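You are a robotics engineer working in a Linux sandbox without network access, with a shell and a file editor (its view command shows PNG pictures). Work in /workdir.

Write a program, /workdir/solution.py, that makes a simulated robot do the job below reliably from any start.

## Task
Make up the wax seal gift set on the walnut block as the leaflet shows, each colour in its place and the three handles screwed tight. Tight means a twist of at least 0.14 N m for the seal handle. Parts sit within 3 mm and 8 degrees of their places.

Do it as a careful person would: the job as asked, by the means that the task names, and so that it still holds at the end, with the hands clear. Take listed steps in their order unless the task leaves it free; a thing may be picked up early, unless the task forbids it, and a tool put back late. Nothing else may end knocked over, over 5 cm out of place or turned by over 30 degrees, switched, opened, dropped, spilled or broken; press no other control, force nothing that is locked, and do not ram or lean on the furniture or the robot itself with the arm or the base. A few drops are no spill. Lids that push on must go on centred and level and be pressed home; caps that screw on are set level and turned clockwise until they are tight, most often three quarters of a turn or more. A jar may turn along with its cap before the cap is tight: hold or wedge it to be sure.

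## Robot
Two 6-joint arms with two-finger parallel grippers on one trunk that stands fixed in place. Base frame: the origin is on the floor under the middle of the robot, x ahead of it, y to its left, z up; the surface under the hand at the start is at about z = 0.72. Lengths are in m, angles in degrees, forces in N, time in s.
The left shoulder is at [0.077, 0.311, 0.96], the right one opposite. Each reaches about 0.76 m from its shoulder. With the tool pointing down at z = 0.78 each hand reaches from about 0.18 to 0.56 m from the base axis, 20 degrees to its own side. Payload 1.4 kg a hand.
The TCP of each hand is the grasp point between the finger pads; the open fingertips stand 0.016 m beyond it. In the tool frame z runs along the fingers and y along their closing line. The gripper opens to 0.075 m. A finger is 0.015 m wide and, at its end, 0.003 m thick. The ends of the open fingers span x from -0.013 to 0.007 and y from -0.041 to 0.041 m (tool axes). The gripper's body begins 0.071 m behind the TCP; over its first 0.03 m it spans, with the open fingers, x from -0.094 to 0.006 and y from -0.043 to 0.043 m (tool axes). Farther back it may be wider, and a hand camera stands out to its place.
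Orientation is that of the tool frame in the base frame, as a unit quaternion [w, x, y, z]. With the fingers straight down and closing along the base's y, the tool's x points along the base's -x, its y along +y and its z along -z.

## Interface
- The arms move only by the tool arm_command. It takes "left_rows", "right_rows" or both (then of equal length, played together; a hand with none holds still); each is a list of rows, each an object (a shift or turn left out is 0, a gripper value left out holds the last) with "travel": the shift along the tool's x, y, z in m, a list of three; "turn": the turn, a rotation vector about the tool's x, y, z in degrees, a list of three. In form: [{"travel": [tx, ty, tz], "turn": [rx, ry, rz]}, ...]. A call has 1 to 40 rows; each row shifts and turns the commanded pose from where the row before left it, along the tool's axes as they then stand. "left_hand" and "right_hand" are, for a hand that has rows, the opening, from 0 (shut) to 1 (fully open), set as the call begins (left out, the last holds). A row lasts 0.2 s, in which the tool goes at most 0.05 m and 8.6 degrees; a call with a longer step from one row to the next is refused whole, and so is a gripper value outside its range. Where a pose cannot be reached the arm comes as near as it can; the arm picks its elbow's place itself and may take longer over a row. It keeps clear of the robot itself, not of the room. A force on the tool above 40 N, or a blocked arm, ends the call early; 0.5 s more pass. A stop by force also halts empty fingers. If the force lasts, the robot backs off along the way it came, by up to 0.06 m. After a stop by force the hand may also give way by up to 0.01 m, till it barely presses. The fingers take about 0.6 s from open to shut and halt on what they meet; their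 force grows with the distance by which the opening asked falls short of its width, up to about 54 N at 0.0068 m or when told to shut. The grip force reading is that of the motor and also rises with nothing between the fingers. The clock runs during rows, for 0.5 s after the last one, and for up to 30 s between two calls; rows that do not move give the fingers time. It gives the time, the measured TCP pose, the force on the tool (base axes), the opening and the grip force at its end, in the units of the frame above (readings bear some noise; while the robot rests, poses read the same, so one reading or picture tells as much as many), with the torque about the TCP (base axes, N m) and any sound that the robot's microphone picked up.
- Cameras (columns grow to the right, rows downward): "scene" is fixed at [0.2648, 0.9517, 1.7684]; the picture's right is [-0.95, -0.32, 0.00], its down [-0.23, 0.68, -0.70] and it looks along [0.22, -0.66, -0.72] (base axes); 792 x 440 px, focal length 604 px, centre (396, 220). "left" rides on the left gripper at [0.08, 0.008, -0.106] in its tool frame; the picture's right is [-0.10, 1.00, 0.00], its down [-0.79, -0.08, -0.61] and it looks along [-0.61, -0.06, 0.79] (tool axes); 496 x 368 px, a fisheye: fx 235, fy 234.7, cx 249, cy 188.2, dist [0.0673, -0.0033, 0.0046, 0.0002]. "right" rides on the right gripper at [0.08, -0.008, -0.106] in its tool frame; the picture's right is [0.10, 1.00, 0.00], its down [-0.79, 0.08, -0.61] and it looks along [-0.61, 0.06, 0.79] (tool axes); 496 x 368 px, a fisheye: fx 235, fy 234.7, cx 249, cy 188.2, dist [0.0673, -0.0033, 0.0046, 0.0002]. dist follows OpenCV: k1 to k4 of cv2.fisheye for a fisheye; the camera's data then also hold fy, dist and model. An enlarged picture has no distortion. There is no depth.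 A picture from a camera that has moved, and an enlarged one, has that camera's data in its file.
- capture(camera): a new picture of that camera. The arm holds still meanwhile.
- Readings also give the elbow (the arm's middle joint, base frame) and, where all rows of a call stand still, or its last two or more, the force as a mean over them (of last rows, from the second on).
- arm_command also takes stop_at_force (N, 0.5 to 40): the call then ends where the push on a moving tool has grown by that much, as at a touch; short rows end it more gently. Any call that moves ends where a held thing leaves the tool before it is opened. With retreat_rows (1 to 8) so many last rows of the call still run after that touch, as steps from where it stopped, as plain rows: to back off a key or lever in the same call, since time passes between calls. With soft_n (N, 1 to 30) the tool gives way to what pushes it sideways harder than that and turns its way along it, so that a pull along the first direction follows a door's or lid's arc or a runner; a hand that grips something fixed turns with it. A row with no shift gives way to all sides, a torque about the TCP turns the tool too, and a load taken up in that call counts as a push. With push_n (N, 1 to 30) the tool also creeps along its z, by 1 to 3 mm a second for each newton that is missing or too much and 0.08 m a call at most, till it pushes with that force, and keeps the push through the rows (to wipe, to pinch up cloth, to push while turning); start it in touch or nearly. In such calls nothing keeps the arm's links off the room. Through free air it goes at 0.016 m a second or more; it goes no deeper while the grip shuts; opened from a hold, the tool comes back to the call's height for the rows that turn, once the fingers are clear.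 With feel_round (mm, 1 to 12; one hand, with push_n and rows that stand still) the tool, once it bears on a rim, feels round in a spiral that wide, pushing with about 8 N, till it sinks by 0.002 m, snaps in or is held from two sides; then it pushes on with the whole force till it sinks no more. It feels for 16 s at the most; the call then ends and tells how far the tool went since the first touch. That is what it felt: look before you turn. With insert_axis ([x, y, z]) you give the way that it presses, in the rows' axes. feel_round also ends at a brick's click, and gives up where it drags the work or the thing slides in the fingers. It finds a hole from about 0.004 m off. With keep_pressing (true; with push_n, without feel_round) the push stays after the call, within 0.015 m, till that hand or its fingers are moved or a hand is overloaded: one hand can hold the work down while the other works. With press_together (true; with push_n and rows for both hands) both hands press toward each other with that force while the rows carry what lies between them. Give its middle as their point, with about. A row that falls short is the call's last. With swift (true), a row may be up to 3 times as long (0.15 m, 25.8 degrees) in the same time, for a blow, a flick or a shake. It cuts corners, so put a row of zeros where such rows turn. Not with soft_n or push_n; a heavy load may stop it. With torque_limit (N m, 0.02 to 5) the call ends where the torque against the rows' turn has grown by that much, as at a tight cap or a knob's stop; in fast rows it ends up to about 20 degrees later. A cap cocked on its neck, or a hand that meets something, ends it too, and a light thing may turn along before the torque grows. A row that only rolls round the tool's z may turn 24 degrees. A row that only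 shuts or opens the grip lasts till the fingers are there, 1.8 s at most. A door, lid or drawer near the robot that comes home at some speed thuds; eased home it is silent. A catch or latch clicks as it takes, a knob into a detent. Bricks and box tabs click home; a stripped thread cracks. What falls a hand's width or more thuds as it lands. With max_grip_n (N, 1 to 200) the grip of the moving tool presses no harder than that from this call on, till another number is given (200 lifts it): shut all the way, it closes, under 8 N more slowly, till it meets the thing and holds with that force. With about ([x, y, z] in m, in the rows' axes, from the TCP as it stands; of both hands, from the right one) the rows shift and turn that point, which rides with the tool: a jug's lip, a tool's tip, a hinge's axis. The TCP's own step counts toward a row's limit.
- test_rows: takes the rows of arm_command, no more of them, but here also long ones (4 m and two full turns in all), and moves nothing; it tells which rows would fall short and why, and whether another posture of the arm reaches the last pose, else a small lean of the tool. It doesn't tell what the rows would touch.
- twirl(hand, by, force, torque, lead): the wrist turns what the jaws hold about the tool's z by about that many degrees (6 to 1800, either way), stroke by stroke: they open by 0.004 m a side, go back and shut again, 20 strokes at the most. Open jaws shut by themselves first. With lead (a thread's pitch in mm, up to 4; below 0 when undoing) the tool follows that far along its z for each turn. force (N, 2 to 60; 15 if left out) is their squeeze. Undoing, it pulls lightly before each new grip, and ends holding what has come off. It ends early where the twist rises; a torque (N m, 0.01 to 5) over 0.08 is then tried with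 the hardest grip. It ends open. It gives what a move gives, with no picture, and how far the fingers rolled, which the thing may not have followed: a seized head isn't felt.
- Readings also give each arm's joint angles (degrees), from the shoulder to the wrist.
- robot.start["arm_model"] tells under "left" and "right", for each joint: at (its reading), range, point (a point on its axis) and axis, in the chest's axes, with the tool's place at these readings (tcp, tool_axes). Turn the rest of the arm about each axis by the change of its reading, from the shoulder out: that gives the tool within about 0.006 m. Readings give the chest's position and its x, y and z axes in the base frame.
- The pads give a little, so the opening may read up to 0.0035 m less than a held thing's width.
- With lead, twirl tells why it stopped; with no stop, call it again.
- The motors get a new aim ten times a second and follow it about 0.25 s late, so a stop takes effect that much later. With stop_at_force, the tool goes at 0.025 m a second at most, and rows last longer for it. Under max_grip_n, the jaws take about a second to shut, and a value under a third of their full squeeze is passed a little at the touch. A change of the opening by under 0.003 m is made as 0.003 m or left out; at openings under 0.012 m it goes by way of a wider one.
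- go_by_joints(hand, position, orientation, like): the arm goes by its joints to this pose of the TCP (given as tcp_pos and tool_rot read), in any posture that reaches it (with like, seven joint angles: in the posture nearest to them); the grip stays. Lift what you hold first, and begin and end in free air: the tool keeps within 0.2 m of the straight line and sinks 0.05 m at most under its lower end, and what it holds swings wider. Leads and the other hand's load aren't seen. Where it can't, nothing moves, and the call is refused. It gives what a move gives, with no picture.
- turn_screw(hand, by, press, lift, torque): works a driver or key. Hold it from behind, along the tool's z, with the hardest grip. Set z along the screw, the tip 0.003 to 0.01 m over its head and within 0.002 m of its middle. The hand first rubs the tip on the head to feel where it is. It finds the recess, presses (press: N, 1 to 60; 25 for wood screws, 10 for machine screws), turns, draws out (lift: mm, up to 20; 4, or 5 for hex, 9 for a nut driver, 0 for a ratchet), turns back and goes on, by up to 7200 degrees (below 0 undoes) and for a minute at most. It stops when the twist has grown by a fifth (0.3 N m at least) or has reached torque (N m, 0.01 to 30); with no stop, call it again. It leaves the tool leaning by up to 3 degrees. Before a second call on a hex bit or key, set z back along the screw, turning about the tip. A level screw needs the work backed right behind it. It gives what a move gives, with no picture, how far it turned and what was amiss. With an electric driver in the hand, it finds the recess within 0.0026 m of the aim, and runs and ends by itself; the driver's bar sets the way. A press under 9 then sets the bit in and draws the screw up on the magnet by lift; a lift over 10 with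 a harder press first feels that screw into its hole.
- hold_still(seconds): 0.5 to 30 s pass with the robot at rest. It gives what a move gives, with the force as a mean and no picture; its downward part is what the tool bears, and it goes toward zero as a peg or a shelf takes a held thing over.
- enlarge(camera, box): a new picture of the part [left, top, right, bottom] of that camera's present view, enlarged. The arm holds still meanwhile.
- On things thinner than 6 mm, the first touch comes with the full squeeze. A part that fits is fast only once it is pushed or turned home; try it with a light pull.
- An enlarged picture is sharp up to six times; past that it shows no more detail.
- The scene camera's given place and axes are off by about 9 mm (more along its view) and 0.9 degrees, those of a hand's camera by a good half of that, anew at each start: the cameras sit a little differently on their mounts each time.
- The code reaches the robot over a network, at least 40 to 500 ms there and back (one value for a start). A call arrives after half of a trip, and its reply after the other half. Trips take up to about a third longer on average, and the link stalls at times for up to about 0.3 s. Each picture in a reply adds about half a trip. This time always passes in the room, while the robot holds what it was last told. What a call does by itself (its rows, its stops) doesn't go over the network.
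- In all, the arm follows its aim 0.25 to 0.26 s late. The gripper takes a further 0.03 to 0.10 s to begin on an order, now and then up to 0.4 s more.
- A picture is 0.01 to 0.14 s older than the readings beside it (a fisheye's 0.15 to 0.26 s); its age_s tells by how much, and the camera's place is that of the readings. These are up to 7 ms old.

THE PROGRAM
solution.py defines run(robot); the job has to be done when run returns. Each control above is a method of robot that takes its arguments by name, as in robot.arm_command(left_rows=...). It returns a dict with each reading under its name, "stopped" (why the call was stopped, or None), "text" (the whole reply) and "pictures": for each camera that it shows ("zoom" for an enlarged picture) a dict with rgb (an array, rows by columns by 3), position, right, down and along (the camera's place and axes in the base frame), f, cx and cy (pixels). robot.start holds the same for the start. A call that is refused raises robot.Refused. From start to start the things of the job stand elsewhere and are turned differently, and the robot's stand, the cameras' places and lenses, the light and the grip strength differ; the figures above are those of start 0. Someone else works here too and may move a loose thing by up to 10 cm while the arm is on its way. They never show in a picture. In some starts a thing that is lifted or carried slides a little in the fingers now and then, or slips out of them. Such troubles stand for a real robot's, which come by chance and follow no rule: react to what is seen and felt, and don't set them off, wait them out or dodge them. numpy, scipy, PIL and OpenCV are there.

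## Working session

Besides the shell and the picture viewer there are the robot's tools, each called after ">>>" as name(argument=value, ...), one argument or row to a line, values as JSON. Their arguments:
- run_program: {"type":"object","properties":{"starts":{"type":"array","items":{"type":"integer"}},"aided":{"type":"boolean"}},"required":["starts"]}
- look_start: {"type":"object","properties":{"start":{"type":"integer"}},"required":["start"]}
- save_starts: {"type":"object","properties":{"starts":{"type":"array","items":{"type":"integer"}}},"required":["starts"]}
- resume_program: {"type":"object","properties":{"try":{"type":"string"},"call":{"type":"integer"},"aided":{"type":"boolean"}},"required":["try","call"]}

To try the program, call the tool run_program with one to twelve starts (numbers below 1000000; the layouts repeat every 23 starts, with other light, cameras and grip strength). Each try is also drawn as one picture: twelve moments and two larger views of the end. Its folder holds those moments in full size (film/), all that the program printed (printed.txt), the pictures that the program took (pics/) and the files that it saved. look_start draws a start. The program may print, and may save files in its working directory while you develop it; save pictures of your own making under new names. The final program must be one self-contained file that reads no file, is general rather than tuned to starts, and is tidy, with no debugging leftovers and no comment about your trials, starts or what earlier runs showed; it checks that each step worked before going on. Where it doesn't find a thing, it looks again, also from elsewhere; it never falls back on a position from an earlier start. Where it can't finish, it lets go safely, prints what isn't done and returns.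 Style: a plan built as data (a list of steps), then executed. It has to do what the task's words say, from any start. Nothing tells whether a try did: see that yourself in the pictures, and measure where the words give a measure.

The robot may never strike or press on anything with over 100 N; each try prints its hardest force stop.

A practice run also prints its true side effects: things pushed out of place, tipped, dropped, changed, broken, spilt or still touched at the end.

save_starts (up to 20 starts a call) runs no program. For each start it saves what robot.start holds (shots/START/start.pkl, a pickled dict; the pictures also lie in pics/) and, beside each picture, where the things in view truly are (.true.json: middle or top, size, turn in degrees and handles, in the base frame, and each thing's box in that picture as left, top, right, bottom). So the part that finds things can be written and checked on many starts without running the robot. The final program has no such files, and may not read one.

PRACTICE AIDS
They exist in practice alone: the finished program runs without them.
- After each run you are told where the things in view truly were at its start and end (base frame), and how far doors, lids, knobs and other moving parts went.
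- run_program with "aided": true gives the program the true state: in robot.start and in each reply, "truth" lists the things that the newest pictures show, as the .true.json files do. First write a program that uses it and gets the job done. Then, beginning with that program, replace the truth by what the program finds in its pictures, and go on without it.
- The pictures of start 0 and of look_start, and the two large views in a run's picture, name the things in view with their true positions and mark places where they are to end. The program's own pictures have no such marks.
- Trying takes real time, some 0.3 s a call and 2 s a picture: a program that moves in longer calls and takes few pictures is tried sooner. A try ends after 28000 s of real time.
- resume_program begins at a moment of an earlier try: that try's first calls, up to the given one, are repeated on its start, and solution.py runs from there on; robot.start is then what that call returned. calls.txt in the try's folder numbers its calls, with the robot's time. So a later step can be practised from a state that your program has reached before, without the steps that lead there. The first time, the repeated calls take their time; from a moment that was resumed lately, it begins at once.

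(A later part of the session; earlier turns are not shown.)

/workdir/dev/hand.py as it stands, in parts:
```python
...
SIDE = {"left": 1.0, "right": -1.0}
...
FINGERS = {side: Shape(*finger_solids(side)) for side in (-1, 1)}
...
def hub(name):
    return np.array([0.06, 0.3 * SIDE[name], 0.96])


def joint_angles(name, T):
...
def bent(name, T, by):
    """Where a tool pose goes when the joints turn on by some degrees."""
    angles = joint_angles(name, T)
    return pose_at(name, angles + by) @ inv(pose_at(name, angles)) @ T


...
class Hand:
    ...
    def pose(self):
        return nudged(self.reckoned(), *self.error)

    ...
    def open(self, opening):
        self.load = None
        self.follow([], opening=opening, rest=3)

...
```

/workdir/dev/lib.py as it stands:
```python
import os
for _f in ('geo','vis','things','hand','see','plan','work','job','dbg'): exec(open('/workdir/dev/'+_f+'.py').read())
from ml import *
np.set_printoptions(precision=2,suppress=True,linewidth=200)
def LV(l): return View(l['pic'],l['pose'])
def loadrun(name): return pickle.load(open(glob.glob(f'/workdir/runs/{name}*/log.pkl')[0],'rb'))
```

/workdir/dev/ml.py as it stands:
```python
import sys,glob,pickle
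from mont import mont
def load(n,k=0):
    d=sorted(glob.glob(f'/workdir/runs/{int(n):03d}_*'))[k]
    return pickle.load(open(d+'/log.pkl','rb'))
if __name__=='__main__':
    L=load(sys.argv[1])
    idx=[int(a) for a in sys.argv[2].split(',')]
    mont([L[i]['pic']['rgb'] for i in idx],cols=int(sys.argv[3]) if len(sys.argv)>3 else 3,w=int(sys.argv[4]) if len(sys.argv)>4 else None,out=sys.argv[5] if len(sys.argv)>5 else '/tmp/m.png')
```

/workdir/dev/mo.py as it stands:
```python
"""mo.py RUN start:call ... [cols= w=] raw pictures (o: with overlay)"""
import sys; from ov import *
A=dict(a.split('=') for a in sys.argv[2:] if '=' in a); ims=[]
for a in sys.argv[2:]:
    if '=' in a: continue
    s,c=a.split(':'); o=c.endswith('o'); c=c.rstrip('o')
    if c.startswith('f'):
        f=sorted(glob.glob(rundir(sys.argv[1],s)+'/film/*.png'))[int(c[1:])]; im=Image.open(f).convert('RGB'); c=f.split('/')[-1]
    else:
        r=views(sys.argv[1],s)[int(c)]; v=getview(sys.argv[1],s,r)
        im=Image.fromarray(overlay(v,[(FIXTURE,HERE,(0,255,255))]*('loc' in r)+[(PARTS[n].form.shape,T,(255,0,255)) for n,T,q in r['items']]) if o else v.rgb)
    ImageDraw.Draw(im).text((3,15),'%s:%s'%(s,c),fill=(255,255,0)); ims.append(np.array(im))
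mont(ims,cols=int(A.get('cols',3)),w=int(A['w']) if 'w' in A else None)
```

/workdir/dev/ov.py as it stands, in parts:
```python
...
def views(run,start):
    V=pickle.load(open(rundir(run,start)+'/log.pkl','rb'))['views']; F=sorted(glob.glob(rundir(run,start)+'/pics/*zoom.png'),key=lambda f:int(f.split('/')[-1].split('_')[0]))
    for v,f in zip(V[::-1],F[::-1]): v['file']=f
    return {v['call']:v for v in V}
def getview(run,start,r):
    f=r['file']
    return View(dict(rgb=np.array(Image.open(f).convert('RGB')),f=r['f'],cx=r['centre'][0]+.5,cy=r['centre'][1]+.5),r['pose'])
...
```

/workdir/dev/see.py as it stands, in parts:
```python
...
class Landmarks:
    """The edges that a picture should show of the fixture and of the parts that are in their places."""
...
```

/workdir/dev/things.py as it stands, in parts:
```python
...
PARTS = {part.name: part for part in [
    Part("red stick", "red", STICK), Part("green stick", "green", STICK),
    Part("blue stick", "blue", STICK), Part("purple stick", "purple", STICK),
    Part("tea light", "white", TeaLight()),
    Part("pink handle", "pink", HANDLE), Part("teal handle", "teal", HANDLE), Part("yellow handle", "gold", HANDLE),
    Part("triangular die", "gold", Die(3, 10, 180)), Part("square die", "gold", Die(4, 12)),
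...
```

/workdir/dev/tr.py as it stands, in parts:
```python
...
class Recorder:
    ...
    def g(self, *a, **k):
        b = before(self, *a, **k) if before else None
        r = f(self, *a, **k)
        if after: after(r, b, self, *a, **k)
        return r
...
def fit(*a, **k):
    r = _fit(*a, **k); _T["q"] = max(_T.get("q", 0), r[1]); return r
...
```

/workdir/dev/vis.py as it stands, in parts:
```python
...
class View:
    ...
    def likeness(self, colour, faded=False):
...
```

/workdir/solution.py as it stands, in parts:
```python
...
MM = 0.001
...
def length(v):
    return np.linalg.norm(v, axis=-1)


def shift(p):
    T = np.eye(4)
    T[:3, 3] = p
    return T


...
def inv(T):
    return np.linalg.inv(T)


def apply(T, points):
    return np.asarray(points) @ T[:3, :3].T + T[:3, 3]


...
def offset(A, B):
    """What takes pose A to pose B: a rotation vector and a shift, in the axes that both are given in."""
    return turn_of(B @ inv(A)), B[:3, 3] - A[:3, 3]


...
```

View /tmp/m.png

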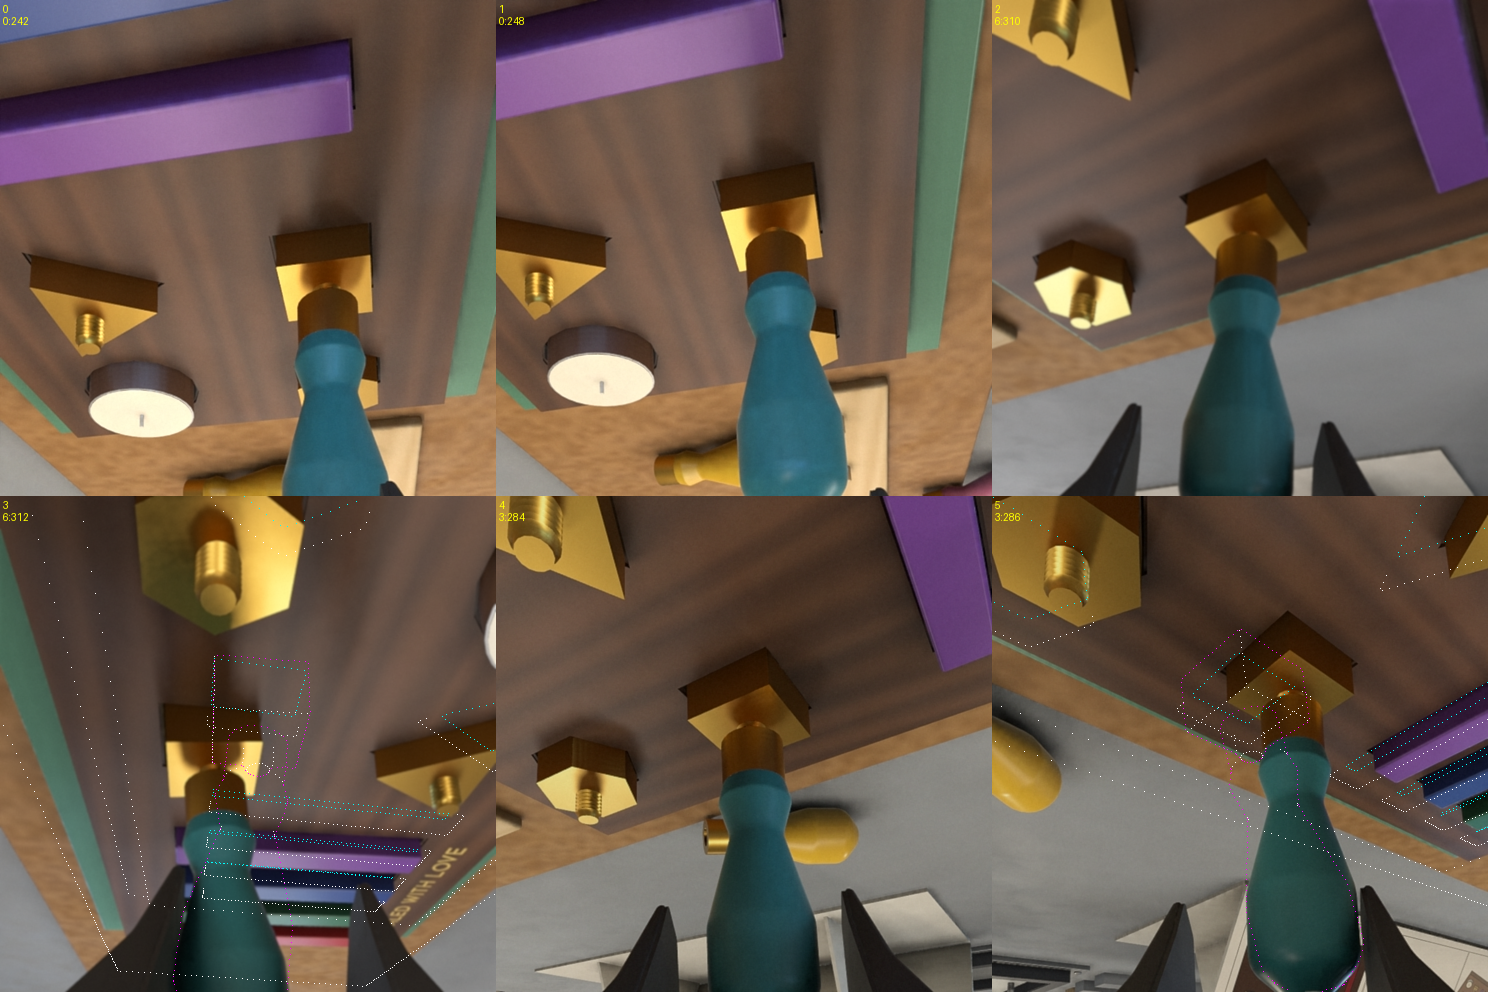

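```bash
cd /workdir/dev; cat > c56.py <<'E'
import sys; from ov import *
np.set_printoptions(precision=1,suppress=True,linewidth=200)
for s in (0,6,3,9,2,1,4,10):
    V=views(24,s); last=None; n=0
    for c in sorted(V):
        r=V[c]
        names=[i[0] for i in r['items']]
        if not(len(names)==2 and 'die' in names[0] and 'handle' in names[1]) or r['load']: continue
        J=np.array(r['joints'])
        if last is not None and abs(J-last).max()<6 and r['shown']: continue
        last=J; n+=1
        if n>9: break
        rk=r['base']@bent(r['hand'],r['reading'],r['bias']); tool=r['pose']@inv(r['mount']); q=r['loc']
        if not r['shown']:
            v=getview(24,s,r); placed=[(PARTS[k].form.shape,T) for k,T in r['placed'].items()]
            bl=[(FINGERS[k],tool@shift(k*Y*r['width']/2)) for k in (-1,1)]
            span=MM*v.f/length(r['point']-v.eye); m=Landmarks(v,placed,bl,5*MM/span); pale=v.likeness('pale')
            T,q=max((fit(v,m,shift(v.pose[:3,:2]@[x,y]*MM),2,8,[],pale,span*3,None,tool[:3,3]) for x in range(-18,19,6) for y in range(-18,19,6)),key=lambda f:f[1])
            tool=inv(T)@tool
        e=offset(rk,tool)
        print(s,c,r['hand'][0],J.round().astype(int),'ik',joint_angles(r['hand'],r['reading']).round().astype(int)[1:4],'q%.2f'%q,'*' if not r['shown'] else ' ',e[0],e[1]*1000)
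E
OMP_NUM_THREADS=1 python3 c56.py
```

```text
0 242 l [ 24  69   0  26  66  55 -69] ik [69 27 66] q0.43 * [1.3 2.2 0.2] [-16.    6.8 -13. ]
6 306 r [ 40  69   0  24  72 124  72] ik [69 24 72] q0.40   [ 0.9 -1.   0.2] [-2.3 -3.1 -2.1]
6 310 r [ 37  76   0  19  71 124  70] ik [76 19 71] q0.42   [ 0.9 -1.   0.5] [-5.2 -2.9 -2.2]
6 312 r [ 25  78   0  16  71  58 -64] ik [79 14 72] q0.30 * [-1.   1.3  0.2] [-15.4  -7.8 -10.5]
6 318 r [ 40  70   0  22  74 123  72] ik [70 22 73] q0.37   [ 1.1 -0.8  0.3] [-3.8 -3.2 -1.4]
6 324 r [ 25  75   0  19  68  58 -65] ik [77 15 70] q0.25 * [-1.5  3.5  0.8] [-20.2  -8.  -23.7]
6 330 r [ 40  71   0  19  75 124  72] ik [71 21 74] q0.39   [ 1.  -0.9  0.3] [-3.9 -3.9 -2.1]
6 336 r [ 25  75   0  20  67  58 -64] ik [75 19 68] q0.15 * [ 1.1 -0.1  1.9] [-22.4  -8.4 -23.1]
3 187 r [ 15  56   0  64  30  60 -44] ik [56 65 30] q0.54   [-0.1  0.4  0.3] [2.5 2.7 2.3]
3 280 l [ 12  62   0  42  70  52 -75] ik [62 42 70] q0.43   [ 0.7 -0.4  0.5] [-4.2  1.  -0.1]
3 284 l [23 44  0 87 12 88 -2] ik [44 87 13] q0.48   [ 0.3 -0.2  0.4] [-2.9  1.8 -0.5]
3 286 l [ 31  72   0  31  72 129  75] ik [71 32 72] q0.48 * [-0.8 -2.4  0.7] [ 6.2 -3.   6.4]
3 292 l [ 12  61   0  43  68  52 -74] ik [61 43 68] q0.42   [ 0.6 -0.7  0.3] [-3.3 -0.3  1. ]
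3 296 l [23 44  0 87 12 88 -2] ik [44 87 12] q0.48   [ 0.4 -0.2  0.3] [-2.8  1.7 -0.7]
3 298 l [ 31  72   0  30  73 129  75] ik [72 30 73] q0.46 * [-2.1 -3.5 -0. ] [ 6.7 -4.5 12.6]
3 304 l [ 13  62   0  42  69  52 -74] ik [62 41 69] q0.42   [ 0.7 -0.6  0.3] [-3.6  0.8 -0.5]
3 308 l [23 44  0 87 12 89 -2] ik [44 87 13] q0.48   [ 0.4 -0.2  0.4] [-2.7  2.1 -0.5]
9 160 r [ -1  58   0  64  34  64 -38] ik [58 64 35] q0.48 * [-0.2 -0.3  0.1] [1.3 2.9 5. ]
9 250 l [ 23  65   0  36  61  54 -61] ik [65 35 61] q0.44   [ 0.3 -0.1  0.2] [-2.  -0.2  0.2]
9 252 l [ 26  71   0  32  57  54 -58] ik [71 32 57] q0.44   [0.1 0.  0.1] [ 0.1  2.6 -0.5]
9 254 l [33 50  0 75 14 88 -3] ik [50 75 14] q0.46   [ 0.2 -0.2 -0.1] [-0.8  2.2 -2.6]
9 256 l [ 40  70   0  34  55 125  57] ik [70 34 55] q0.39   [ 0.1 -0.5 -0.1] [-0.4  1.5 -1.4]
9 260 l [ 26  69   0  36  53  54 -56] ik [69 37 53] q0.44   [0.2 0.1 0.1] [-0.2  2.6 -1.3]
9 334 l [ 28  55   0  66  24  68 -28] ik [55 66 24] q0.42   [ 0.1 -0.1  0. ] [-3.   0.9 -0.9]
9 339 l [ 37  54   0  69  21 110  26] ik [54 69 21] q0.35   [-0.1 -0.4 -0.8] [-1.6  0.1 -2.3]
9 384 r [ 34  71   0  25  79 129  71] ik [71 25 79] q0.08 * [ 1.2 -1.1 -0.4] [-21.4 -13.5   5.4]
2 329 l [ 16  66   0  34  70  50 -64] ik [66 34 70] q0.41   [0.5 0.1 0.3] [-4.3  2.  -1.2]
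2 333 l [26 49  0 79 16 85  1] ik [49 79 16] q0.47   [ 0.4 -0.3  0.5] [-1.6  1.9 -2.8]
2 335 l [ 34  71   0  32  65 124  68] ik [71 32 65] q0.41   [ 0.1 -1.2 -0.4] [0.2 1.7 0.5]
2 339 l [ 19  72   0  33  64  49 -60] ik [72 33 64] q0.38   [0.1 0.6 0. ] [-4.3  3.1 -2.6]
1 224 r [ 40  69   0  29  71 127  74] ik [69 29 71] q0.44   [ 0.2 -0.7  0.1] [ 0.4 -1.1 -3.6]
1 228 r [30 47  0 81 13 88  3] ik [47 81 12] q0.45   [-0.1 -0.3  0.2] [-0.4 -0.  -1.7]
1 230 r [ 22  74   0  25  67  50 -67] ik [73 26 66] q0.45   [-0.2  0.6 -0.1] [-0.3  0.6 -0.8]
1 234 r [ 37  74   0  26  67 126  71] ik [74 26 67] q0.45   [ 0.2 -0.8  0. ] [ 0.8 -0.9 -1.6]
1 305 r [ 24  52   0  71  24  62 -33] ik [52 71 24] q0.44   [-0.   0.2  0.2] [ 0.1 -1.   0.1]
1 325 r [ 32  69   0  24  81 117  80] ik [69 23 81] q0.38   [ 0.3 -0.5  0.4] [-1.6 -1.  -1.6]
1 327 r [ 29  71   0  27  74 117  78] ik [71 27 75] q0.40   [ 0.5 -0.7  0.5] [-0.7  0.8  0.1]
1 329 r [24 48  0 74 28 89  3] ik [48 74 27] q0.45   [ 0.9 -0.8  1.1] [ 0.7  0.1 -2.9]
1 331 r [ 19  69   0  31  72  60 -72] ik [69 31 72] q0.38   [-0.   0.2  0. ] [ 0.1  0.1 -0.5]
4 372 r [  5  30   0 107  33 106  56] ik [ 30 107  33] q0.49 * [ 0.9  0.1 -0.2] [ 2.9 -0.8  2.9]
4 442 r [ 26  64   0  32  79 114  77] ik [64 32 79] q0.39   [ 0.4 -0.9  0.3] [-2.1 -1.9 -2.4]
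4 446 r [21 51  0 68 38 90  1] ik [51 68 38] q0.40   [ 0.2 -0.5  0.3] [-0.9  1.1 -1. ]
4 448 r [ 17  64   0  42  68  65 -74] ik [64 42 68] q0.37   [-0.2 -0.9 -0.1] [-2.1 -0.3  0.6]
4 452 r [ 24  67   0  36  72 113  74] ik [67 36 73] q0.43   [ 0.5 -0.5  0.4] [-1.   0.5 -0.4]
4 518 r [ 18  54   0  63  45  70 -45] ik [54 63 45] q0.35   [-1.1 -0.3 -0.6] [-0.3 -6.4 -2.6]
4 554 r [ 16  60   0  39  78 103  73] ik [60 39 78] q0.39   [ 0.4 -0.4 -0.1] [-0.6  0.2  0.2]
4 556 r [ 15  62   0  44  70 103  72] ik [62 44 70] q0.39   [0.5 0.2 0.4] [0.7 2.  0.7]
4 558 r [14 55  0 58 51 90  0] ik [55 58 51] q0.44   [0.5 0.1 0. ] [ 0.1  0.5 -0.6]
10 241 l [ 17  65   0  30  77  64 -77] ik [65 30 77] q0.38   [-0.9  0.3  0.4] [-3.5  1.2 -4. ]
10 243 l [ 20  67   0  34  71  64 -75] ik [67 34 70] q0.39   [-0.2 -0.4  0.5] [-3.   3.2 -0.8]
10 245 l [24 51  0 68 35 88 -1] ik [51 68 35] q0.44   [ 0.3 -0.7  0.2] [-1.3  2.3 -2.6]
10 247 l [ 27  66   0  37  68 112  74] ik [66 37 68] q0.38   [0.2 0.1 0. ] [-2.3  3.2 -1.5]
10 251 l [ 20  68   0  35  70  64 -75] ik [68 35 69] q0.37   [-0.2 -0.3  0.6] [-2.9  3.3 -0.3]
10 321 l [ 26  55   0  61  44 106  42] ik [55 61 44] q0.38   [ 0.2 -0.5 -0.1] [-2.6  2.7 -2. ]
```

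```bash
cd /workdir/dev; cat > c57.py <<'E'
import sys,json; from ov import *
np.set_printoptions(precision=1,suppress=True,linewidth=200)
for s in (0,6,3,9,2,1,4,10):
    V=views(24,s); D=[]
    for c in sorted(V):
        r=V[c]; j=json.load(open(r['file'][:-4]+'.json'))
        D.append((c,r['hand'],apply(inv(r['reading']),j['position'])*1000,j.get('age_s')))
    for h in SIDE:
        m=np.median([d[2] for d in D if d[1]==h],0)
        print(s,h,[(d[0],(d[2]-m).round(1).tolist()) for d in D if d[1]==h and length(d[2]-m)>1][:9])
E
OMP_NUM_THREADS=1 python3 c57.py; grep -E "^ *(309|31[0-2])\b" ../runs/024_start6/calls.txt | cut -c1-200;  python3 mo.py 24 6:f11 0:f11 cols=2 w=760
```

```text
0 left [(87, [0.2, 0.9, 0.5]), (137, [-1.0, 0.4, 0.3]), (144, [-0.9, 0.8, 0.7]), (146, [-0.6, 0.7, 0.5]), (148, [-0.6, 0.8, 0.6]), (248, [-1.3, 0.2, -0.5])]
0 right []
6 left [(9, [0.3, -1.1, -0.1]), (44, [-0.1, -1.8, -0.0]), (49, [-0.4, -1.7, -0.5]), (66, [-0.1, -1.2, -0.1]), (71, [0.2, -1.4, -0.3]), (84, [-1.3, -0.1, 0.6]), (89, [-1.2, 0.4, 0.6]), (137, [-0.2, -1.3, -0.3]), (139, [-0.0, -1.0, 0.0])]
6 right [(215, [0.9, 0.5, 0.5]), (312, [0.2, 1.2, 0.1]), (324, [0.0, 1.0, 0.1]), (332, [-0.9, -0.2, -0.7]), (334, [0.8, -0.8, 0.5]), (336, [-0.6, -1.8, 0.6])]
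3 left [(60, [0.9, -1.5, 0.2]), (65, [0.3, -1.5, -0.2]), (78, [1.1, 0.2, -0.3]), (83, [0.9, 0.7, -0.0]), (126, [0.9, -1.5, 0.2]), (131, [0.9, -1.5, 0.4]), (153, [1.3, 0.5, -0.0]), (155, [1.9, 0.2, 0.1]), (157, [1.6, 0.8, -0.3])]
3 right [(268, [1.0, -0.3, 0.4]), (400, [-3.1, -4.2, -2.0])]
9 left [(9, [0.2, -1.1, -0.2]), (80, [-1.7, 0.1, 0.3]), (85, [-1.5, 0.1, 0.5]), (117, [-0.7, 0.7, 0.2]), (122, [-0.8, 0.5, 0.3]), (146, [0.2, -1.0, -0.1]), (151, [-0.1, -1.0, -0.3]), (197, [-0.6, -1.3, -0.0]), (202, [-0.3, -1.2, -0.1])]
9 right [(156, [1.5, 0.1, 0.4]), (233, [-0.3, -1.0, 0.1]), (402, [-1.5, -0.4, -1.6]), (410, [1.1, -1.1, 1.2])]
2 left [(44, [-0.2, -1.2, 0.3]), (49, [-0.2, -0.9, 0.4]), (62, [-0.3, -1.4, -0.2]), (67, [0.1, -1.7, -0.3]), (80, [0.1, -1.0, 0.5]), (89, [-0.6, -0.8, -0.1]), (94, [-0.3, -1.5, 0.3]), (96, [-0.3, -0.8, -1.0]), (192, [-0.3, -0.9, 0.6])]
2 right []
1 left [(9, [-0.9, 0.2, 0.3]), (62, [0.7, 0.6, -0.4]), (67, [0.5, 1.1, -0.7]), (85, [-0.7, 0.7, 0.4]), (98, [0.6, 0.7, -0.7]), (103, [0.6, 1.1, -0.9]), (125, [-0.7, 0.7, 0.4]), (127, [-0.9, 1.2, 0.1]), (129, [-0.7, 0.6, 0.5])]
1 right [(496, [-0.2, 0.5, 1.0]), (566, [0.7, -0.2, 0.9])]
4 left [(44, [-0.7, -0.8, -0.0]), (65, [-1.2, -0.5, 0.3]), (70, [-1.0, -0.5, 0.5]), (97, [-1.1, -0.4, 0.6]), (102, [-1.1, -0.8, 0.4]), (136, [-0.9, -0.4, 0.4]), (198, [-0.9, -0.4, 0.4]), (278, [-0.4, 1.1, 0.1]), (327, [-0.9, -0.4, 0.7])]
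4 right []
10 left [(9, [0.6, -0.8, -0.2]), (127, [-0.1, -1.2, 0.0]), (129, [-0.2, -1.6, 0.0]), (131, [-0.2, -1.4, -0.0]), (134, [-0.4, -1.3, -0.0]), (138, [-0.0, -1.2, -0.2]), (143, [-0.5, -1.4, -0.2]), (149, [0.2, -1.1, -0.2]), (241, [0.6, -2.0, 0.7])]
10 right []
309 761.9 s arm_command
310 762.0 s enlarge
311 767.4 s arm_command
312 767.5 s enlarge
```

View /tmp/m.png

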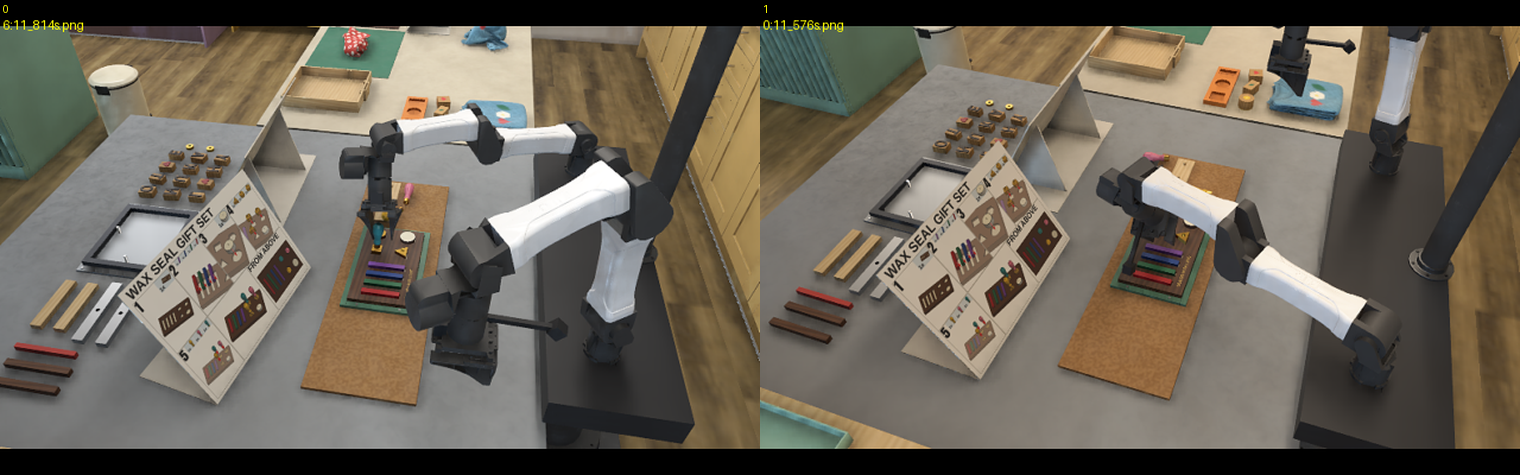

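```bash
cd /workdir/runs; f(){ grep -vE "   see|anchor|RECOVER|   loc" | cut -c1-${1:-135}; }; echo == 2; sed -n '/ stroke /,/SETBACK/p' 024_start2/trace.txt | grep -E "pressed|gap|shut|SETB|!|stroke" | f | head -40 | tail -22; echo == 9;  sed -n '/STEP 13/,/SETBACK/p' 024_start9/trace.txt | f 150 | sed '/SETBACK/q' | tail -22
```

```text
== 2
326  732  stroke left 132 lean40
329  744   gap 4.6 err [-4.3  2.  -1.2] F [-0.8, -0.2, -0.2] M [0.01, -0.01, 0.05]
331  746   gap 4.6 err [-3.9  4.1 -1.7] F [-4.4, 0.9, 1.4] M [0.01, -0.01, -0.04]
333  750   gap 4.4 err [-1.6  1.9 -2.8] F [2.2, -1.1, -1.0] M [0.02, 0.02, -0.02]
335  754   gap 4.4 err [0.2 1.7 0.5] F [0.1, 0.4, -0.2] M [0.0, -0.01, -0.01]
336  756   shut w25.3 g43.8 F [1.1, -0.9, -0.4]
337  761   pressed [-10.8   1.3  -2.8] [0.4 3.2 0.7] F [4.4, -1.2, 2.0] M [0.02, 0.16, -0.04] w25.3
339  762   gap 4.2 err [-4.3  3.1 -2.6] F [0.6, 0.0, -0.8] M [-0.02, 0.01, 0.0]
341  770   shut w25.4 g43.6 F [-3.4, 2.4, 0.1]
342  775   pressed [ 0.1  1.6 -0.4] [0.8 0.1 0.8] F [5.0, -1.6, -1.5] M [0.03, 0.03, 0.06] w25.8
344  777   gap 3.5 err [-4.3  4.1 -2.6] F [0.2, -0.6, 0.7] M [-0.05, -0.02, 0.0]
346  785   shut w0.0 g25.4 F [-1.1, 0.8, -1.2]
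346  785 SETBACK the fingers have missed the teal handle
== 9
340  785 STEP 13 the pink handle tight on the hexagonal die cpu 184
343  796  take right cost 5.1 w27 open49 lean5 roll-1 skew0 room23
345  817  take right cost 4.4 w27 open33 lean17 roll9 skew0 room48
348  840   shut w0.0 g44.9 F [0.4, 0.6, -0.8]
348  840 SETBACK the fingers have missed the pink handle
```

```bash
cd /workdir/runs; f(){ grep -vE "anchor|RECOVER" | cut -c1-${1:-135}; }; echo == 9;  sed -n '/STEP 13/,$p' 024_start9/trace.txt | grep -vE "loc|fit" | f 170 | head -22; echo == 10; sed -n '/STEP 12/,$p' 024_start10/trace.txt | grep -E "take|put|shut|SETB|!|STEP|corner" | f 125 | awk '!/shut w25.[0-9] g4/' | head -40; for s in 0 6 2; do echo == $s; grep -B7 -m1 "SETBACK the fingers" 024_start$s/trace.txt | f 190; done
```

```text
== 9
340  785 STEP 13 the pink handle tight on the hexagonal die cpu 184
343  796    see pink hand 0.80 [ -29 -183   -7] t82 TRUE[2 2 0] t83
343  796  take right cost 5.1 w27 open49 lean5 roll-1 skew0 room23
345  817    see pink hand 0.75 [ -10 -171    0] t81 TRUE[-17 -10  -7] t83
345  817  take right cost 4.4 w27 open33 lean17 roll9 skew0 room48
348  840   shut w0.0 g44.9 F [0.4, 0.6, -0.8]
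348  840 SETBACK the fingers have missed the pink handle
350  843 STEP 13 the pink handle tight on the hexagonal die cpu 220
352  847    see pink hand 0.79 [ -19 -193   -6] t85 TRUE[ 0  0 -1] t84
352  847  take right cost 5.2 w27 open49 lean29 roll-2 skew0 room56
354  867    see pink hand 0.72 [ -19 -193   -7] t85 TRUE[0 0 0] t84; yellow ha 0.54 [221 -78 -15] t81
354  867  take right cost 3.7 w27 open49 lean29 roll-2 skew0 room57
357  890   shut w25.5 g27.7 F [-0.8, 0.3, 0.5]
358  891   lag [-0.5  0.4 -4.1]
359  891  put False [-201.6 -268.9  -19.7] r[ 73.  -55.   75.5]
363  904   pressed [ 0.  -0.4  0.4] [-0.   0.1 -0.2] F [0.0, 0.5, 1.7] M [-0.01, 0.01, 0.02] w25.5
367  912    see pink hand 0.76 [-193 -306  -16] t86 TRUE[6 1 0] t84
367  912  take right cost 0.3 w27 open49 lean35 roll1 skew0 room38
369  918    see pink hand 0.82 [-194 -307  -17] t87 TRUE[7 2 1] t84
369  918  take right cost -0.6 w27 open49 lean36 roll-4 skew0 room42
372  925   shut w25.5 g27.2 F [-1.7, 0.6, 0.1]
373  926   lag [ 0.9 -0.5 -1.9]
== 10
192  389 STEP 12 the teal handle tight on the square die cpu 112
195  399  take right cost 5.7 w27 open49 lean32 roll2 skew0 room56
197  421  take right cost 6.5 w27 open39 lean36 roll1 skew0 room60
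200  446   shut w25.8 g29.2 F [1.6, 0.2, 1.3]
202  447  put False [-148.6 -407.4  -19.7] r[ 73.  -55.   75.5]
210  466  take right cost 1.0 w27 open49 lean35 roll-0 skew0 room30
212  472  take right cost 0.2 w27 open49 lean37 roll0 skew0 room29
215  479   shut w25.8 g29.0 F [-1.5, 0.4, -0.3]
217  480  put True [ 36.  -40.   14.2] r[  -0.   -0. -114.]
218  483   ! right F [ 2.  -1.  -0.5] stopped in row 6 (right hand): the held thing left the tool; the commanded pose is now 
218  483 SETBACK the teal handle has slipped
220  485   ! right F [-3.3  0.6 -1.2]  right hand out of reach, approached as far as the arm can: row 3 (row 3: joint 4 at it
220  485 STEP 12 the teal handle tight on the square die cpu 154
222  490  take right cost 1.3 w27 open49 lean33 roll0 skew0 room45
224  496  take right cost -0.2 w27 open49 lean35 roll-5 skew0 room42
227  503   shut w26.1 g30.4 F [0.7, 0.1, 0.2]
229  504  put True [ 36.  -40.   14.2] r[  -0.   -0. -114.]
236  519   corner 0.7
322  724 STEP 13 the pink handle tight on the hexagonal die cpu 168
324  728  take left cost 17.1 w27 open33 lean56 roll-53 skew0 room18
326  754  take left cost 15.2 w27 open33 lean55 roll-53 skew0 room21
328  773   ! left F [ 3.  -1.3 -0.6] stopped in row 6 (left hand): the force on the tool changed by as much as was asked; the
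329  775   ! left F [ 2.8 -1.6 -1.4] stopped in row 1 (left hand): the held thing left the tool; the commanded pose is now th
329  775 SETBACK the left arm was stopped: stopped in row 1 (left hand): the held thing left the tool; the commanded pose is 
331  778 STEP 13 the pink handle tight on the hexagonal die cpu 204
333  785  take left cost inf w27 open49 lean66 roll0 skew0 room-150
333  785 SETBACK there is no way to grip the pink handle
335  803 STEP 13 the pink handle tight on the hexagonal die cpu 220
338  814  take right cost 20.7 w16 open28 lean50 roll36 skew0 room11
340  836  take right cost 18.4 w16 open28 lean49 roll36 skew0 room15
343  860   shut w0.0 g27.7 F [1.1, 0.2, 1.4]
343  860 SETBACK the fingers have missed the pink handle
345  863 STEP 13 the pink handle tight on the hexagonal die cpu 257
347  866  take right cost 22.9 w16 open28 lean53 roll41 skew0 room21
349  889  take right cost 22.0 w16 open22 lean52 roll41 skew0 room25
352  910   shut w0.0 g46.3 F [-3.6, -1.1, 1.4]
352  910 SETBACK the fingers have missed the pink handle
354  913 STEP 13 the pink handle tight on the hexagonal die cpu 292
356  917  take left cost inf w27 open49 lean66 roll0 skew0 room-123
356  917 SETBACK there is no way to grip the pink handle
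== 0
172  399    see hexagonal 0.64 [-103 -181   -6] t1 TRUE[ 1  1 -1] t0; triangula 0.17 [ -45 -231    2] t52
172  399  take right cost 0.1 w8 open17 lean30 roll0 skew0 room43
174  409    loc q0.53 shown0.41 [-0.2  0.1 -0.2] [-1.   0.4  1.6]
174  409    see hexagonal 0.64 [-102 -179   -6] t1 TRUE[ 0 -1 -1] t0
174  409  take right cost -1.4 w8 open17 lean31 roll0 skew0 room44
177  418   shut w0.0 g6.8 F [0.3, -0.1, 0.5]
177  418 SETBACK the fingers have missed the hexagonal die
== 6
215  479    see yellow ha 0.85 [  21 -199   -1] t74 TRUE[ 1  0 -2] t77; triangula 0.34 [ 136 -227  -10] t20
217  484    see triangula 0.38 [ 130 -232  -17] t91
217  484  take right cost 11.8 w16 open28 lean28 roll-25 skew24 room32
219  496    see triangula 0.34 [ 132 -230  -12] t91
219  496  take right cost 11.5 w16 open28 lean27 roll-23 skew24 room36
222  506   shut w0.0 g0.4 F [-2.0, -0.5, 1.2]
222  506 SETBACK the fingers have missed the triangular die
== 2
 76  200  sits green stick True 1.1
 76  200 STEP 4 the blue stick in slot 3 cpu 76
 78  203    see blue stic 0.80 [123 294 -11] t1 TRUE[-5 -1 -1] t0
 78  203  take left cost 4.3 w13 open22 lean33 roll13 skew12 room12
 80  210    see blue stic 0.58 [129 309 -17] t17 TRUE[-11 -16   5] t0
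 80  210  take left cost 1.6 w13 open27 lean32 roll17 skew0 room26
 83  217   shut w0.3 g0.1 F [0.8, -0.3, 0.7]
 83  217 SETBACK the fingers have missed the blue stick
```

```bash
cd /workdir/dev; grep -A8 -m1 "SETBACK the fingers" ../runs/024_start0/trace.txt | grep -E "see|take|shut" | cut -c1-150; python3 mo.py 24 9:345o 2:80o 0:174o 6:219o 10:326o 10:340o cols=3 w=420
```

```text
181  426    see hexagonal 0.65 [ -52 -183   -6] t1 TRUE[ 3 -1 -1] t0; triangula 0.21 [ -47 -229    2] t59; hexagonal 0.18 [ -16 -224   -1] t45
181  426  take right cost 0.0 w8 open17 lean29 roll0 skew0 room57
183  436    see yellow ha 0.39 [ -18 -225   -7] t82; hexagonal 0.73 [ -49 -184   -6] t0 TRUE[ 0  0 -1] t0; hexagonal 0.40 [  74 -131   13] t91
183  436  take right cost -1.5 w8 open17 lean30 roll0 skew0 room58
```

View /tmp/m.png

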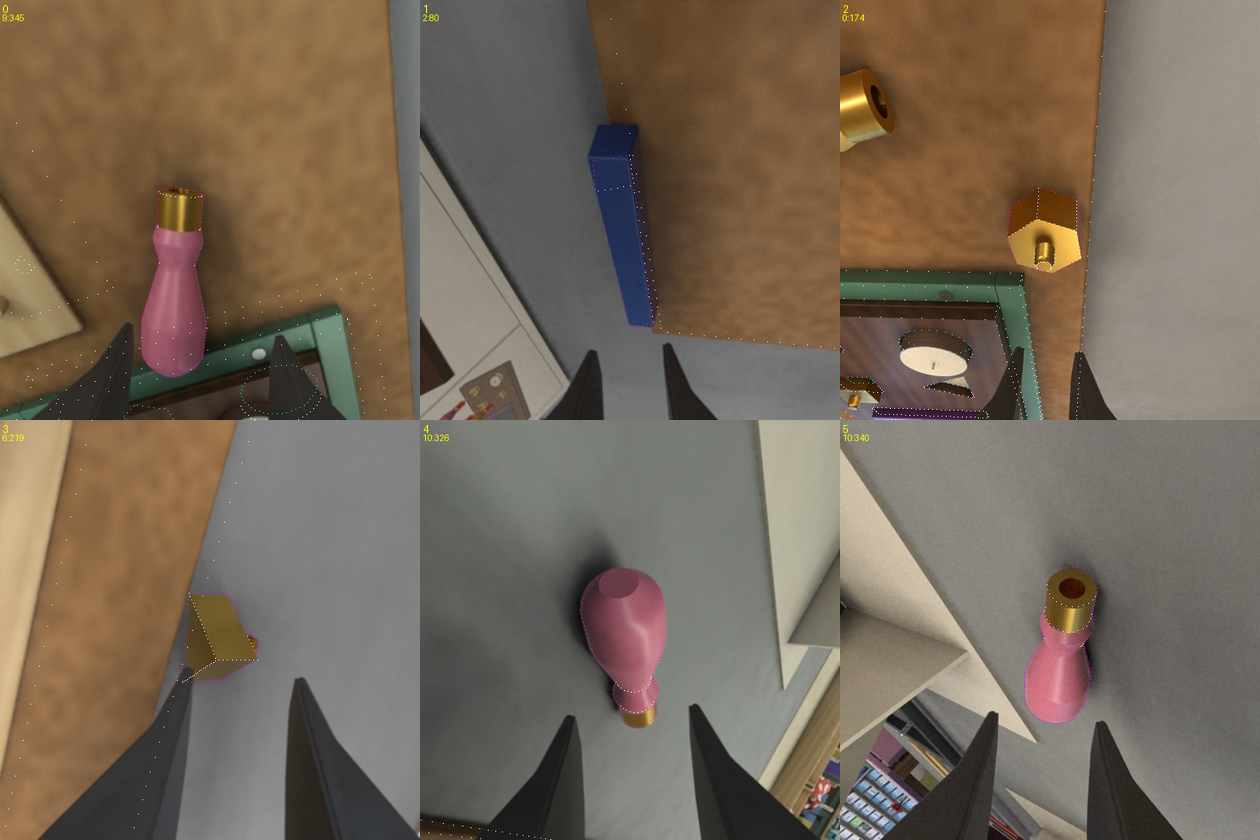

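```bash
cd /workdir/dev; cat > sm.sh <<'E'
#!/bin/bash
# one line per start: steps, | = goal put, S = set down, c = insertion try, X = setback, t = stroke
for d in /workdir/runs/$(printf %03d $1)_start*; do echo -n "${d##*start}> "; awk '/STEP/{if(n!="")printf "%s:%s ", n, c; n=$4; c=""} /put True/{c=c"|"} /put False/{c=c"S"} /corner/{c=c"c"} /SETBACK/{c=c"X"} / stroke /{c=c"T"} /shut w2[4-7].* g[3-9][0-9]\.|shut w2[4-7].* g[4-9]/{k++} /END/{e=$0} END{printf "%s:%s [%s]\n", n, c, e}' $d/trace.txt | sed -E 's/\b[0-9]+: //g'; done
E
chmod +x sm.sh; ./sm.sh 24; cd ../runs; sed -n '/STEP 2 /,/STEP 3 /p' 024_start4/trace.txt | grep -E "take|put|SETB|see red.*TRUE" | cut -c1-110 | head -30; echo; sed -n '/STEP 14/,/SETBACK/p' 024_start1/trace.txt | sed '/SETBACK/q' | grep -E "take|put|lag|pressed|corner|fit" | cut -c1-140 | tail -24
```

```text
0> 2:|c 3:|c 4:S|c 5:|c 7:|c 8:|c 9:X 9:|c 10:|c 12:|ccTXX 12:TXX 12:X [252  576 END cpu 137]
1> 2:|c 3:|c 4:|c 5:|c 7:|c 8:|c 9:|ccc 10:|c 12:|cccT 13:|cT 14:|cccccccXS 14:|ccT [570 1264 END cpu 182]
10> 2:|c 3:|c 4:|c 5:|cc 7:|c 8:|c 9:|c 10:|c 12:S|X 12:|cT 13:X 13:X 13:X 13:X 13:X [356  917 END cpu 306]
2> 2:|c 3:|c 4:X 4:SSSS|c 5:|c 7:|c 8:|c 9:|c 10:|c 12:S|cTX 12:X 8:X 8:X 8:X [693 1690 END cpu 471]
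3> 2:|c 3:|c 4:SS|c 5:|c 7:|cc 8:|c 9:|ccc 10:S|c 12:S|cTX 12:TX 12:TX 12:TX 12:X 8:SSSSSX [484 1352 END cpu 329]
4> 2:SSSSSX 2:SSSSSX 2:|c 3:|c 4:|c 5:|ccc 7:S|c 8:|c 9:|c 10:|c 12:S|cT 13:S|cT 14:|cT [747 1867 END cpu 329]
6> 2:|cc 3:|c 4:|c 5:|ccc 7:|c 8:|c 9:|ccc 10:X 10:S|c 12:XX 12:S|cTX 12:TX 12:TX [336  814 END cpu 261]
9> 2:|c 3:|c 4:S|cc 5:|c 7:|c 8:|c 9:|c 10:|c 12:S|cT 13:X 13:S|cTX 13:TX 13:TX 13:TX 13:X [413 1014 END cpu 266]
 42  149    see red stick 0.73 [-148  187  -22] t90 TRUE[4 1 0] t90
 42  149  take left cost 15.7 w15 open29 lean30 roll0 skew0 room28
 46  161    see red stick 0.72 [-149  186  -21] t85 TRUE[ 5  2 -1] t90; green sti 0.54 [-30 204  -8] t6 TRUE[ 
 46  161  take right cost 16.9 w15 open29 lean16 roll5 skew0 room17
 49  174    see red stick 0.76 [-143  198  -20] t89 TRUE[ -1 -10  -2] t90
 49  174  take right cost 15.2 w15 open29 lean17 roll1 skew0 room19
 54  183  put False [-205.3   79.2   -8.8] r[142.1  51.7  13.9]
 62  199    see red stick 0.69 [-211   76  -20] t92 TRUE[ 1  0 -2] t90
 62  199  take left cost 15.9 w15 open29 lean29 roll2 skew0 room20
 65  215    see red stick 0.74 [-213   69  -21] t91 TRUE[ 3  7 -1] t90; pink hand 0.70 [-232  -68  -16] t83 TR
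 65  215  take left cost 14.5 w15 open29 lean31 roll1 skew0 room19
 70  224  put False [-205.3   73.5   -8.8] r[ 56.3 154.8  41.5]
 78  243    see red stick 0.67 [-210   77  -20] t91 TRUE[ 1  0 -2] t90; pink hand 0.81 [-226  -60  -16] t83
 78  243  take right cost 15.9 w15 open29 lean14 roll-1 skew0 room23
 81  259    see red stick 0.81 [-210   85  -21] t90 TRUE[ 1 -8 -1] t90
 81  259  take right cost 14.4 w15 open29 lean16 roll-0 skew0 room22
 86  267  put False [-205.3   79.2   -8.8] r[142.1  51.7  13.9]
 94  286    see red stick 0.68 [-212   77  -21] t92 TRUE[ 1 -1 -1] t90
 94  286  take left cost 15.9 w15 open29 lean29 roll2 skew0 room20
 97  301    see red stick 0.74 [-215   69  -21] t91 TRUE[ 4  7 -1] t90; pink hand 0.68 [-233  -69  -16] t85 TR
 97  301  take left cost 14.5 w15 open29 lean31 roll1 skew0 room19
102  310  put False [-206.1   74.5   -8.8] r[ 80.4 139.3  37.3]
110  328    see red stick 0.75 [-208   79  -20] t90 TRUE[ 1  0 -2] t90; pink hand 0.81 [-226  -60  -16] t83
110  328  take right cost 16.5 w15 open29 lean13 roll0 skew0 room17
113  344    see red stick 0.81 [-208   87  -21] t90 TRUE[ 1 -8 -1] t90
113  344  take right cost 14.7 w15 open29 lean16 roll-0 skew0 room18
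118  353  put False [-205.3   79.2   -8.8] r[142.1  51.7  13.9]
124  366 SETBACK the red stick does not come to lie handily
128  373    see red stick 0.68 [-212   77  -20] t92 TRUE[ 1 -1 -2] t90
128  373  take left cost 15.9 w15 open29 lean29 roll2 skew0 room20

430  941   pressed [2.8 2.3 5.6] [ 0.6 -1.2  0.4] F [0.0, -0.9, 3.6] M [-0.03, 0.03, 0.0] w25.6
431  941    fit yellow handle q0.51 at [-28.3 -39.4  18. ] t1.0 moved [-1.   0.4 -2.2] [ 0.  -0.1  0.1] TRUE[1 1 0] t1
431  941    fit yellow handle q0.51 at [-28.3 -39.4  18. ] t1.0 moved [-1.   0.4 -2.2] [ 0.  -0.1  0.1] TRUE[1 1 0] t1
431  941   corner 3.9
432  944   lag [ 1.3  0.4 -0.2]
433  944    fit yellow handle q0.60 at [-31.9 -35.   21.2] t0.6 moved [  0.8  -0.2 -11.4] [0.3 0.6 0.1] TRUE[1 0 0] t0
434  946   pressed [1.2 1.8 4.7] [ 1.  -0.7  0.6] F [-1.5, -1.2, 4.5] M [-0.05, 0.06, -0.04] w25.6
435  946    fit yellow handle q0.56 at [-29.2 -37.4  17.9] t1.3 moved [ 0.   0.2 -5.5] [-0.2 -0.4 -0.1] TRUE[2 1 1] t1
435  946   corner 3.9
436  948   lag [-0.5  0.2  0.3]
437  948    fit yellow handle q0.61 at [-33.7 -43.   22. ] t1.4 moved [-1.5  0.3  6.2] [ 0.1 -0.4  0.2] TRUE[ 2  1 -1] t1
438  951   pressed [1.8 1.4 5.6] [ 0.7 -1.1  0.7] F [-1.0, -0.9, 4.2] M [0.02, 0.06, -0.01] w25.6
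439  951    fit yellow handle q0.62 at [-28.1 -41.8  18. ] t2.0 moved [ 0.5 -0.1 -1.8] [-0.2  0.2 -0.1] TRUE[2 1 1] t1
439  951   corner 4.1
440  953   lag [-0.6 -0.2 -0.8]
441  953    fit yellow handle q0.60 at [-32.7 -37.7  20.6] t0.5 moved [-0.2 -0.1 -5.7] [0.1 0.1 0. ] TRUE[1 0 0] t1
442  956   pressed [1.2 2.  5.1] [ 0.9 -0.7  0.4] F [-2.3, -1.0, 5.7] M [-0.08, 0.11, 0.0] w25.6
443  956    fit yellow handle q0.61 at [-30.1 -33.2  18. ] t0.8 moved [-0.4  0.3  3.8] [0.2 0.1 0.1] TRUE[1 1 0] t1
443  956   corner 3.9
444  958   lag [ 0.4 -0.8 -0.8]
445  958    fit yellow handle q0.57 at [-32.5 -41.2  20.5] t1.1 moved [-0.6 -0.1  1.3] [ 0.  -0.3  0. ] TRUE[1 1 0] t2
446  960   pressed [0.9 2.  5.1] [ 0.8 -1.2  1.1] F [-3.5, -1.1, 4.3] M [-0.01, 0.06, -0.01] w25.6
447  960    fit yellow handle q0.55 at [-29.7 -36.8  17.9] t2.0 moved [0.7 0.2 1.8] [-0.2  0.  -0.3] TRUE[1 1 1] t1
447  960   corner 4.0
```

```bash
cd /workdir/dev; sed -n '/^ 49 /,/^ 62 /p' ../runs/024_start4/trace.txt | cut -c1-150 | head -14; python3 mo.py 24 4:49o 4:54o 4:56o 4:62o 4:72o 4:78o cols=3 w=380
```

```text
 49  174    see red stick 0.76 [-143  198  -20] t89 TRUE[ -1 -10  -2] t90
 49  174  take right cost 15.2 w15 open29 lean17 roll1 skew0 room19
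 52  182   shut w14.2 g16.3 F [0.1, -0.6, 1.5]
 53  183   lag [ 0.4 -0.3 -3.3]
 54  183    fit red stick q0.92 at [-150.6  196.5   23.7] t89.9 moved [0.1 0.8 0.3] [-0.3 -0.6  0.8] TRUE[-1 -8 -5] t90
 54  183  put False [-205.3   79.2   -8.8] r[142.1  51.7  13.9]
 56  188    fit red stick q0.92 at [-204.    79.    30.9] t149.5 moved [ 0.1  0.2 -0.1] [ 0.1  0.3 -0.1] TRUE[-1 -6  1] t31
 58  192   pressed [ 0.3 -0.2 -0.6] [-0.1 -0.1 -0. ] F [-1.2, 0.1, 1.5] M [-0.04, -0.01, 0.0] w14.2
 62  199    loc q0.46 shown0.09 [-0.8  0.4 -0.3] [-0.3 -4.4 -0. ]
```

View /tmp/m.png

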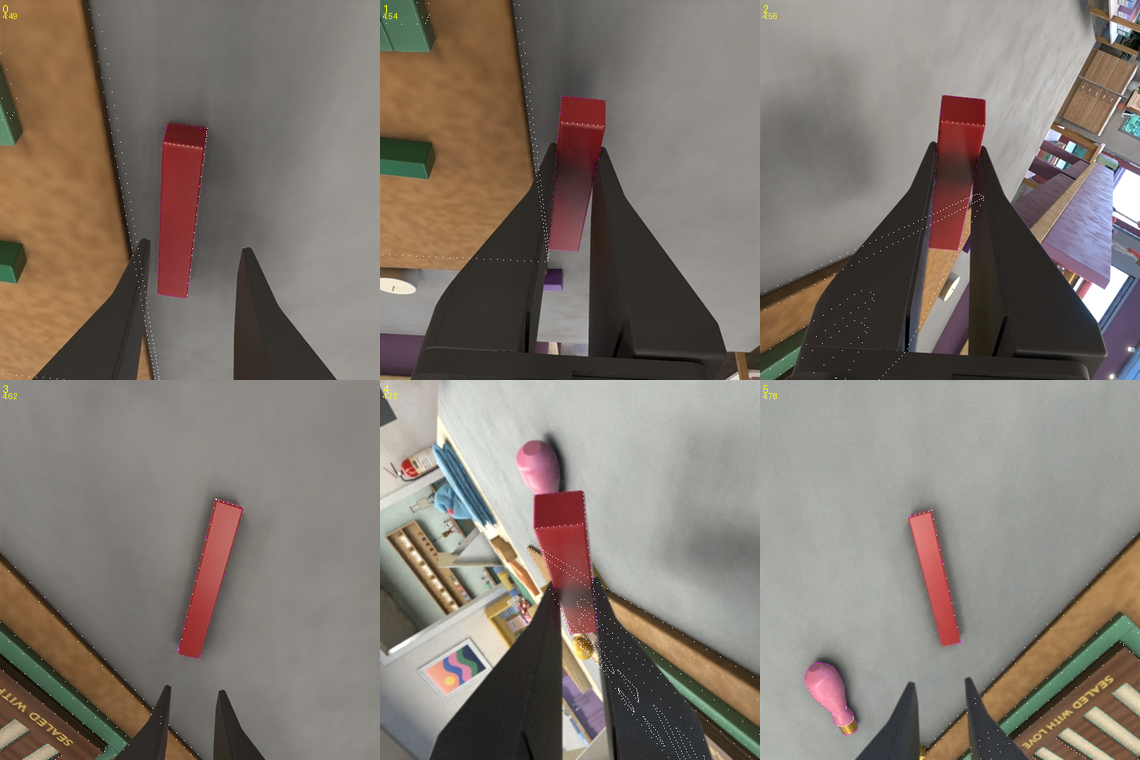

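```bash
cd /workdir/dev; grep -c "changed by as much" ../runs/024*/trace.txt | tr '\n' ' '; echo; cat > c58.py <<'E'
from lib import *
import json
np.set_printoptions(precision=0,suppress=True,linewidth=200)
for s in range(12):
    for f in glob.glob(f'/workdir/shots/{s}/pics/*scene*.true.json'):
        J=json.load(open(f)); J=J if isinstance(J,list) else J.get('things',J)
        out=[]
        for t in J:
            if any(k in t['name'] for k in ('seal handle','seal die','wax stick','tea light')):
                c=np.array(t['centre']); R=min(length(c[:2]-hub(h)[:2]) for h in SIDE); D=min(length(c-[.077,.311*k,.96]) for k in (1,-1))
                if R>.61: out.append('%s %s R%.0f D%.0f'%(t['name'][-10:],c[:2]*1000,R*1000,D*1000))
        print(s,' | '.join(out))
E
python3 c58.py
```

```text
../runs/024_start0/trace.txt:0 ../runs/024_start1/trace.txt:0 ../runs/024_start10/trace.txt:1 ../runs/024_start2/trace.txt:0 ../runs/024_start3/trace.txt:0 ../runs/024_start4/trace.txt:0 ../runs/024_start6/trace.txt:0 ../runs/024_start9/trace.txt:0 
0 r seal die [627. -70.] R612 D639
1 
2 eal handle [ 662. -190.] R612 D638
3 eal handle [660.  41.] R654 D681
4 
5 
6 
7 eal handle [ 645. -118.] R613 D640
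8 l seal die [648. -39.] R643 D671
9 eal handle [737. -53.] R721 D744
10 eal handle [714. -33.] R706 D731
11  wax stick [644. 502.] R618 D639 | eal handle [ 730. -101.] R699 D723
```

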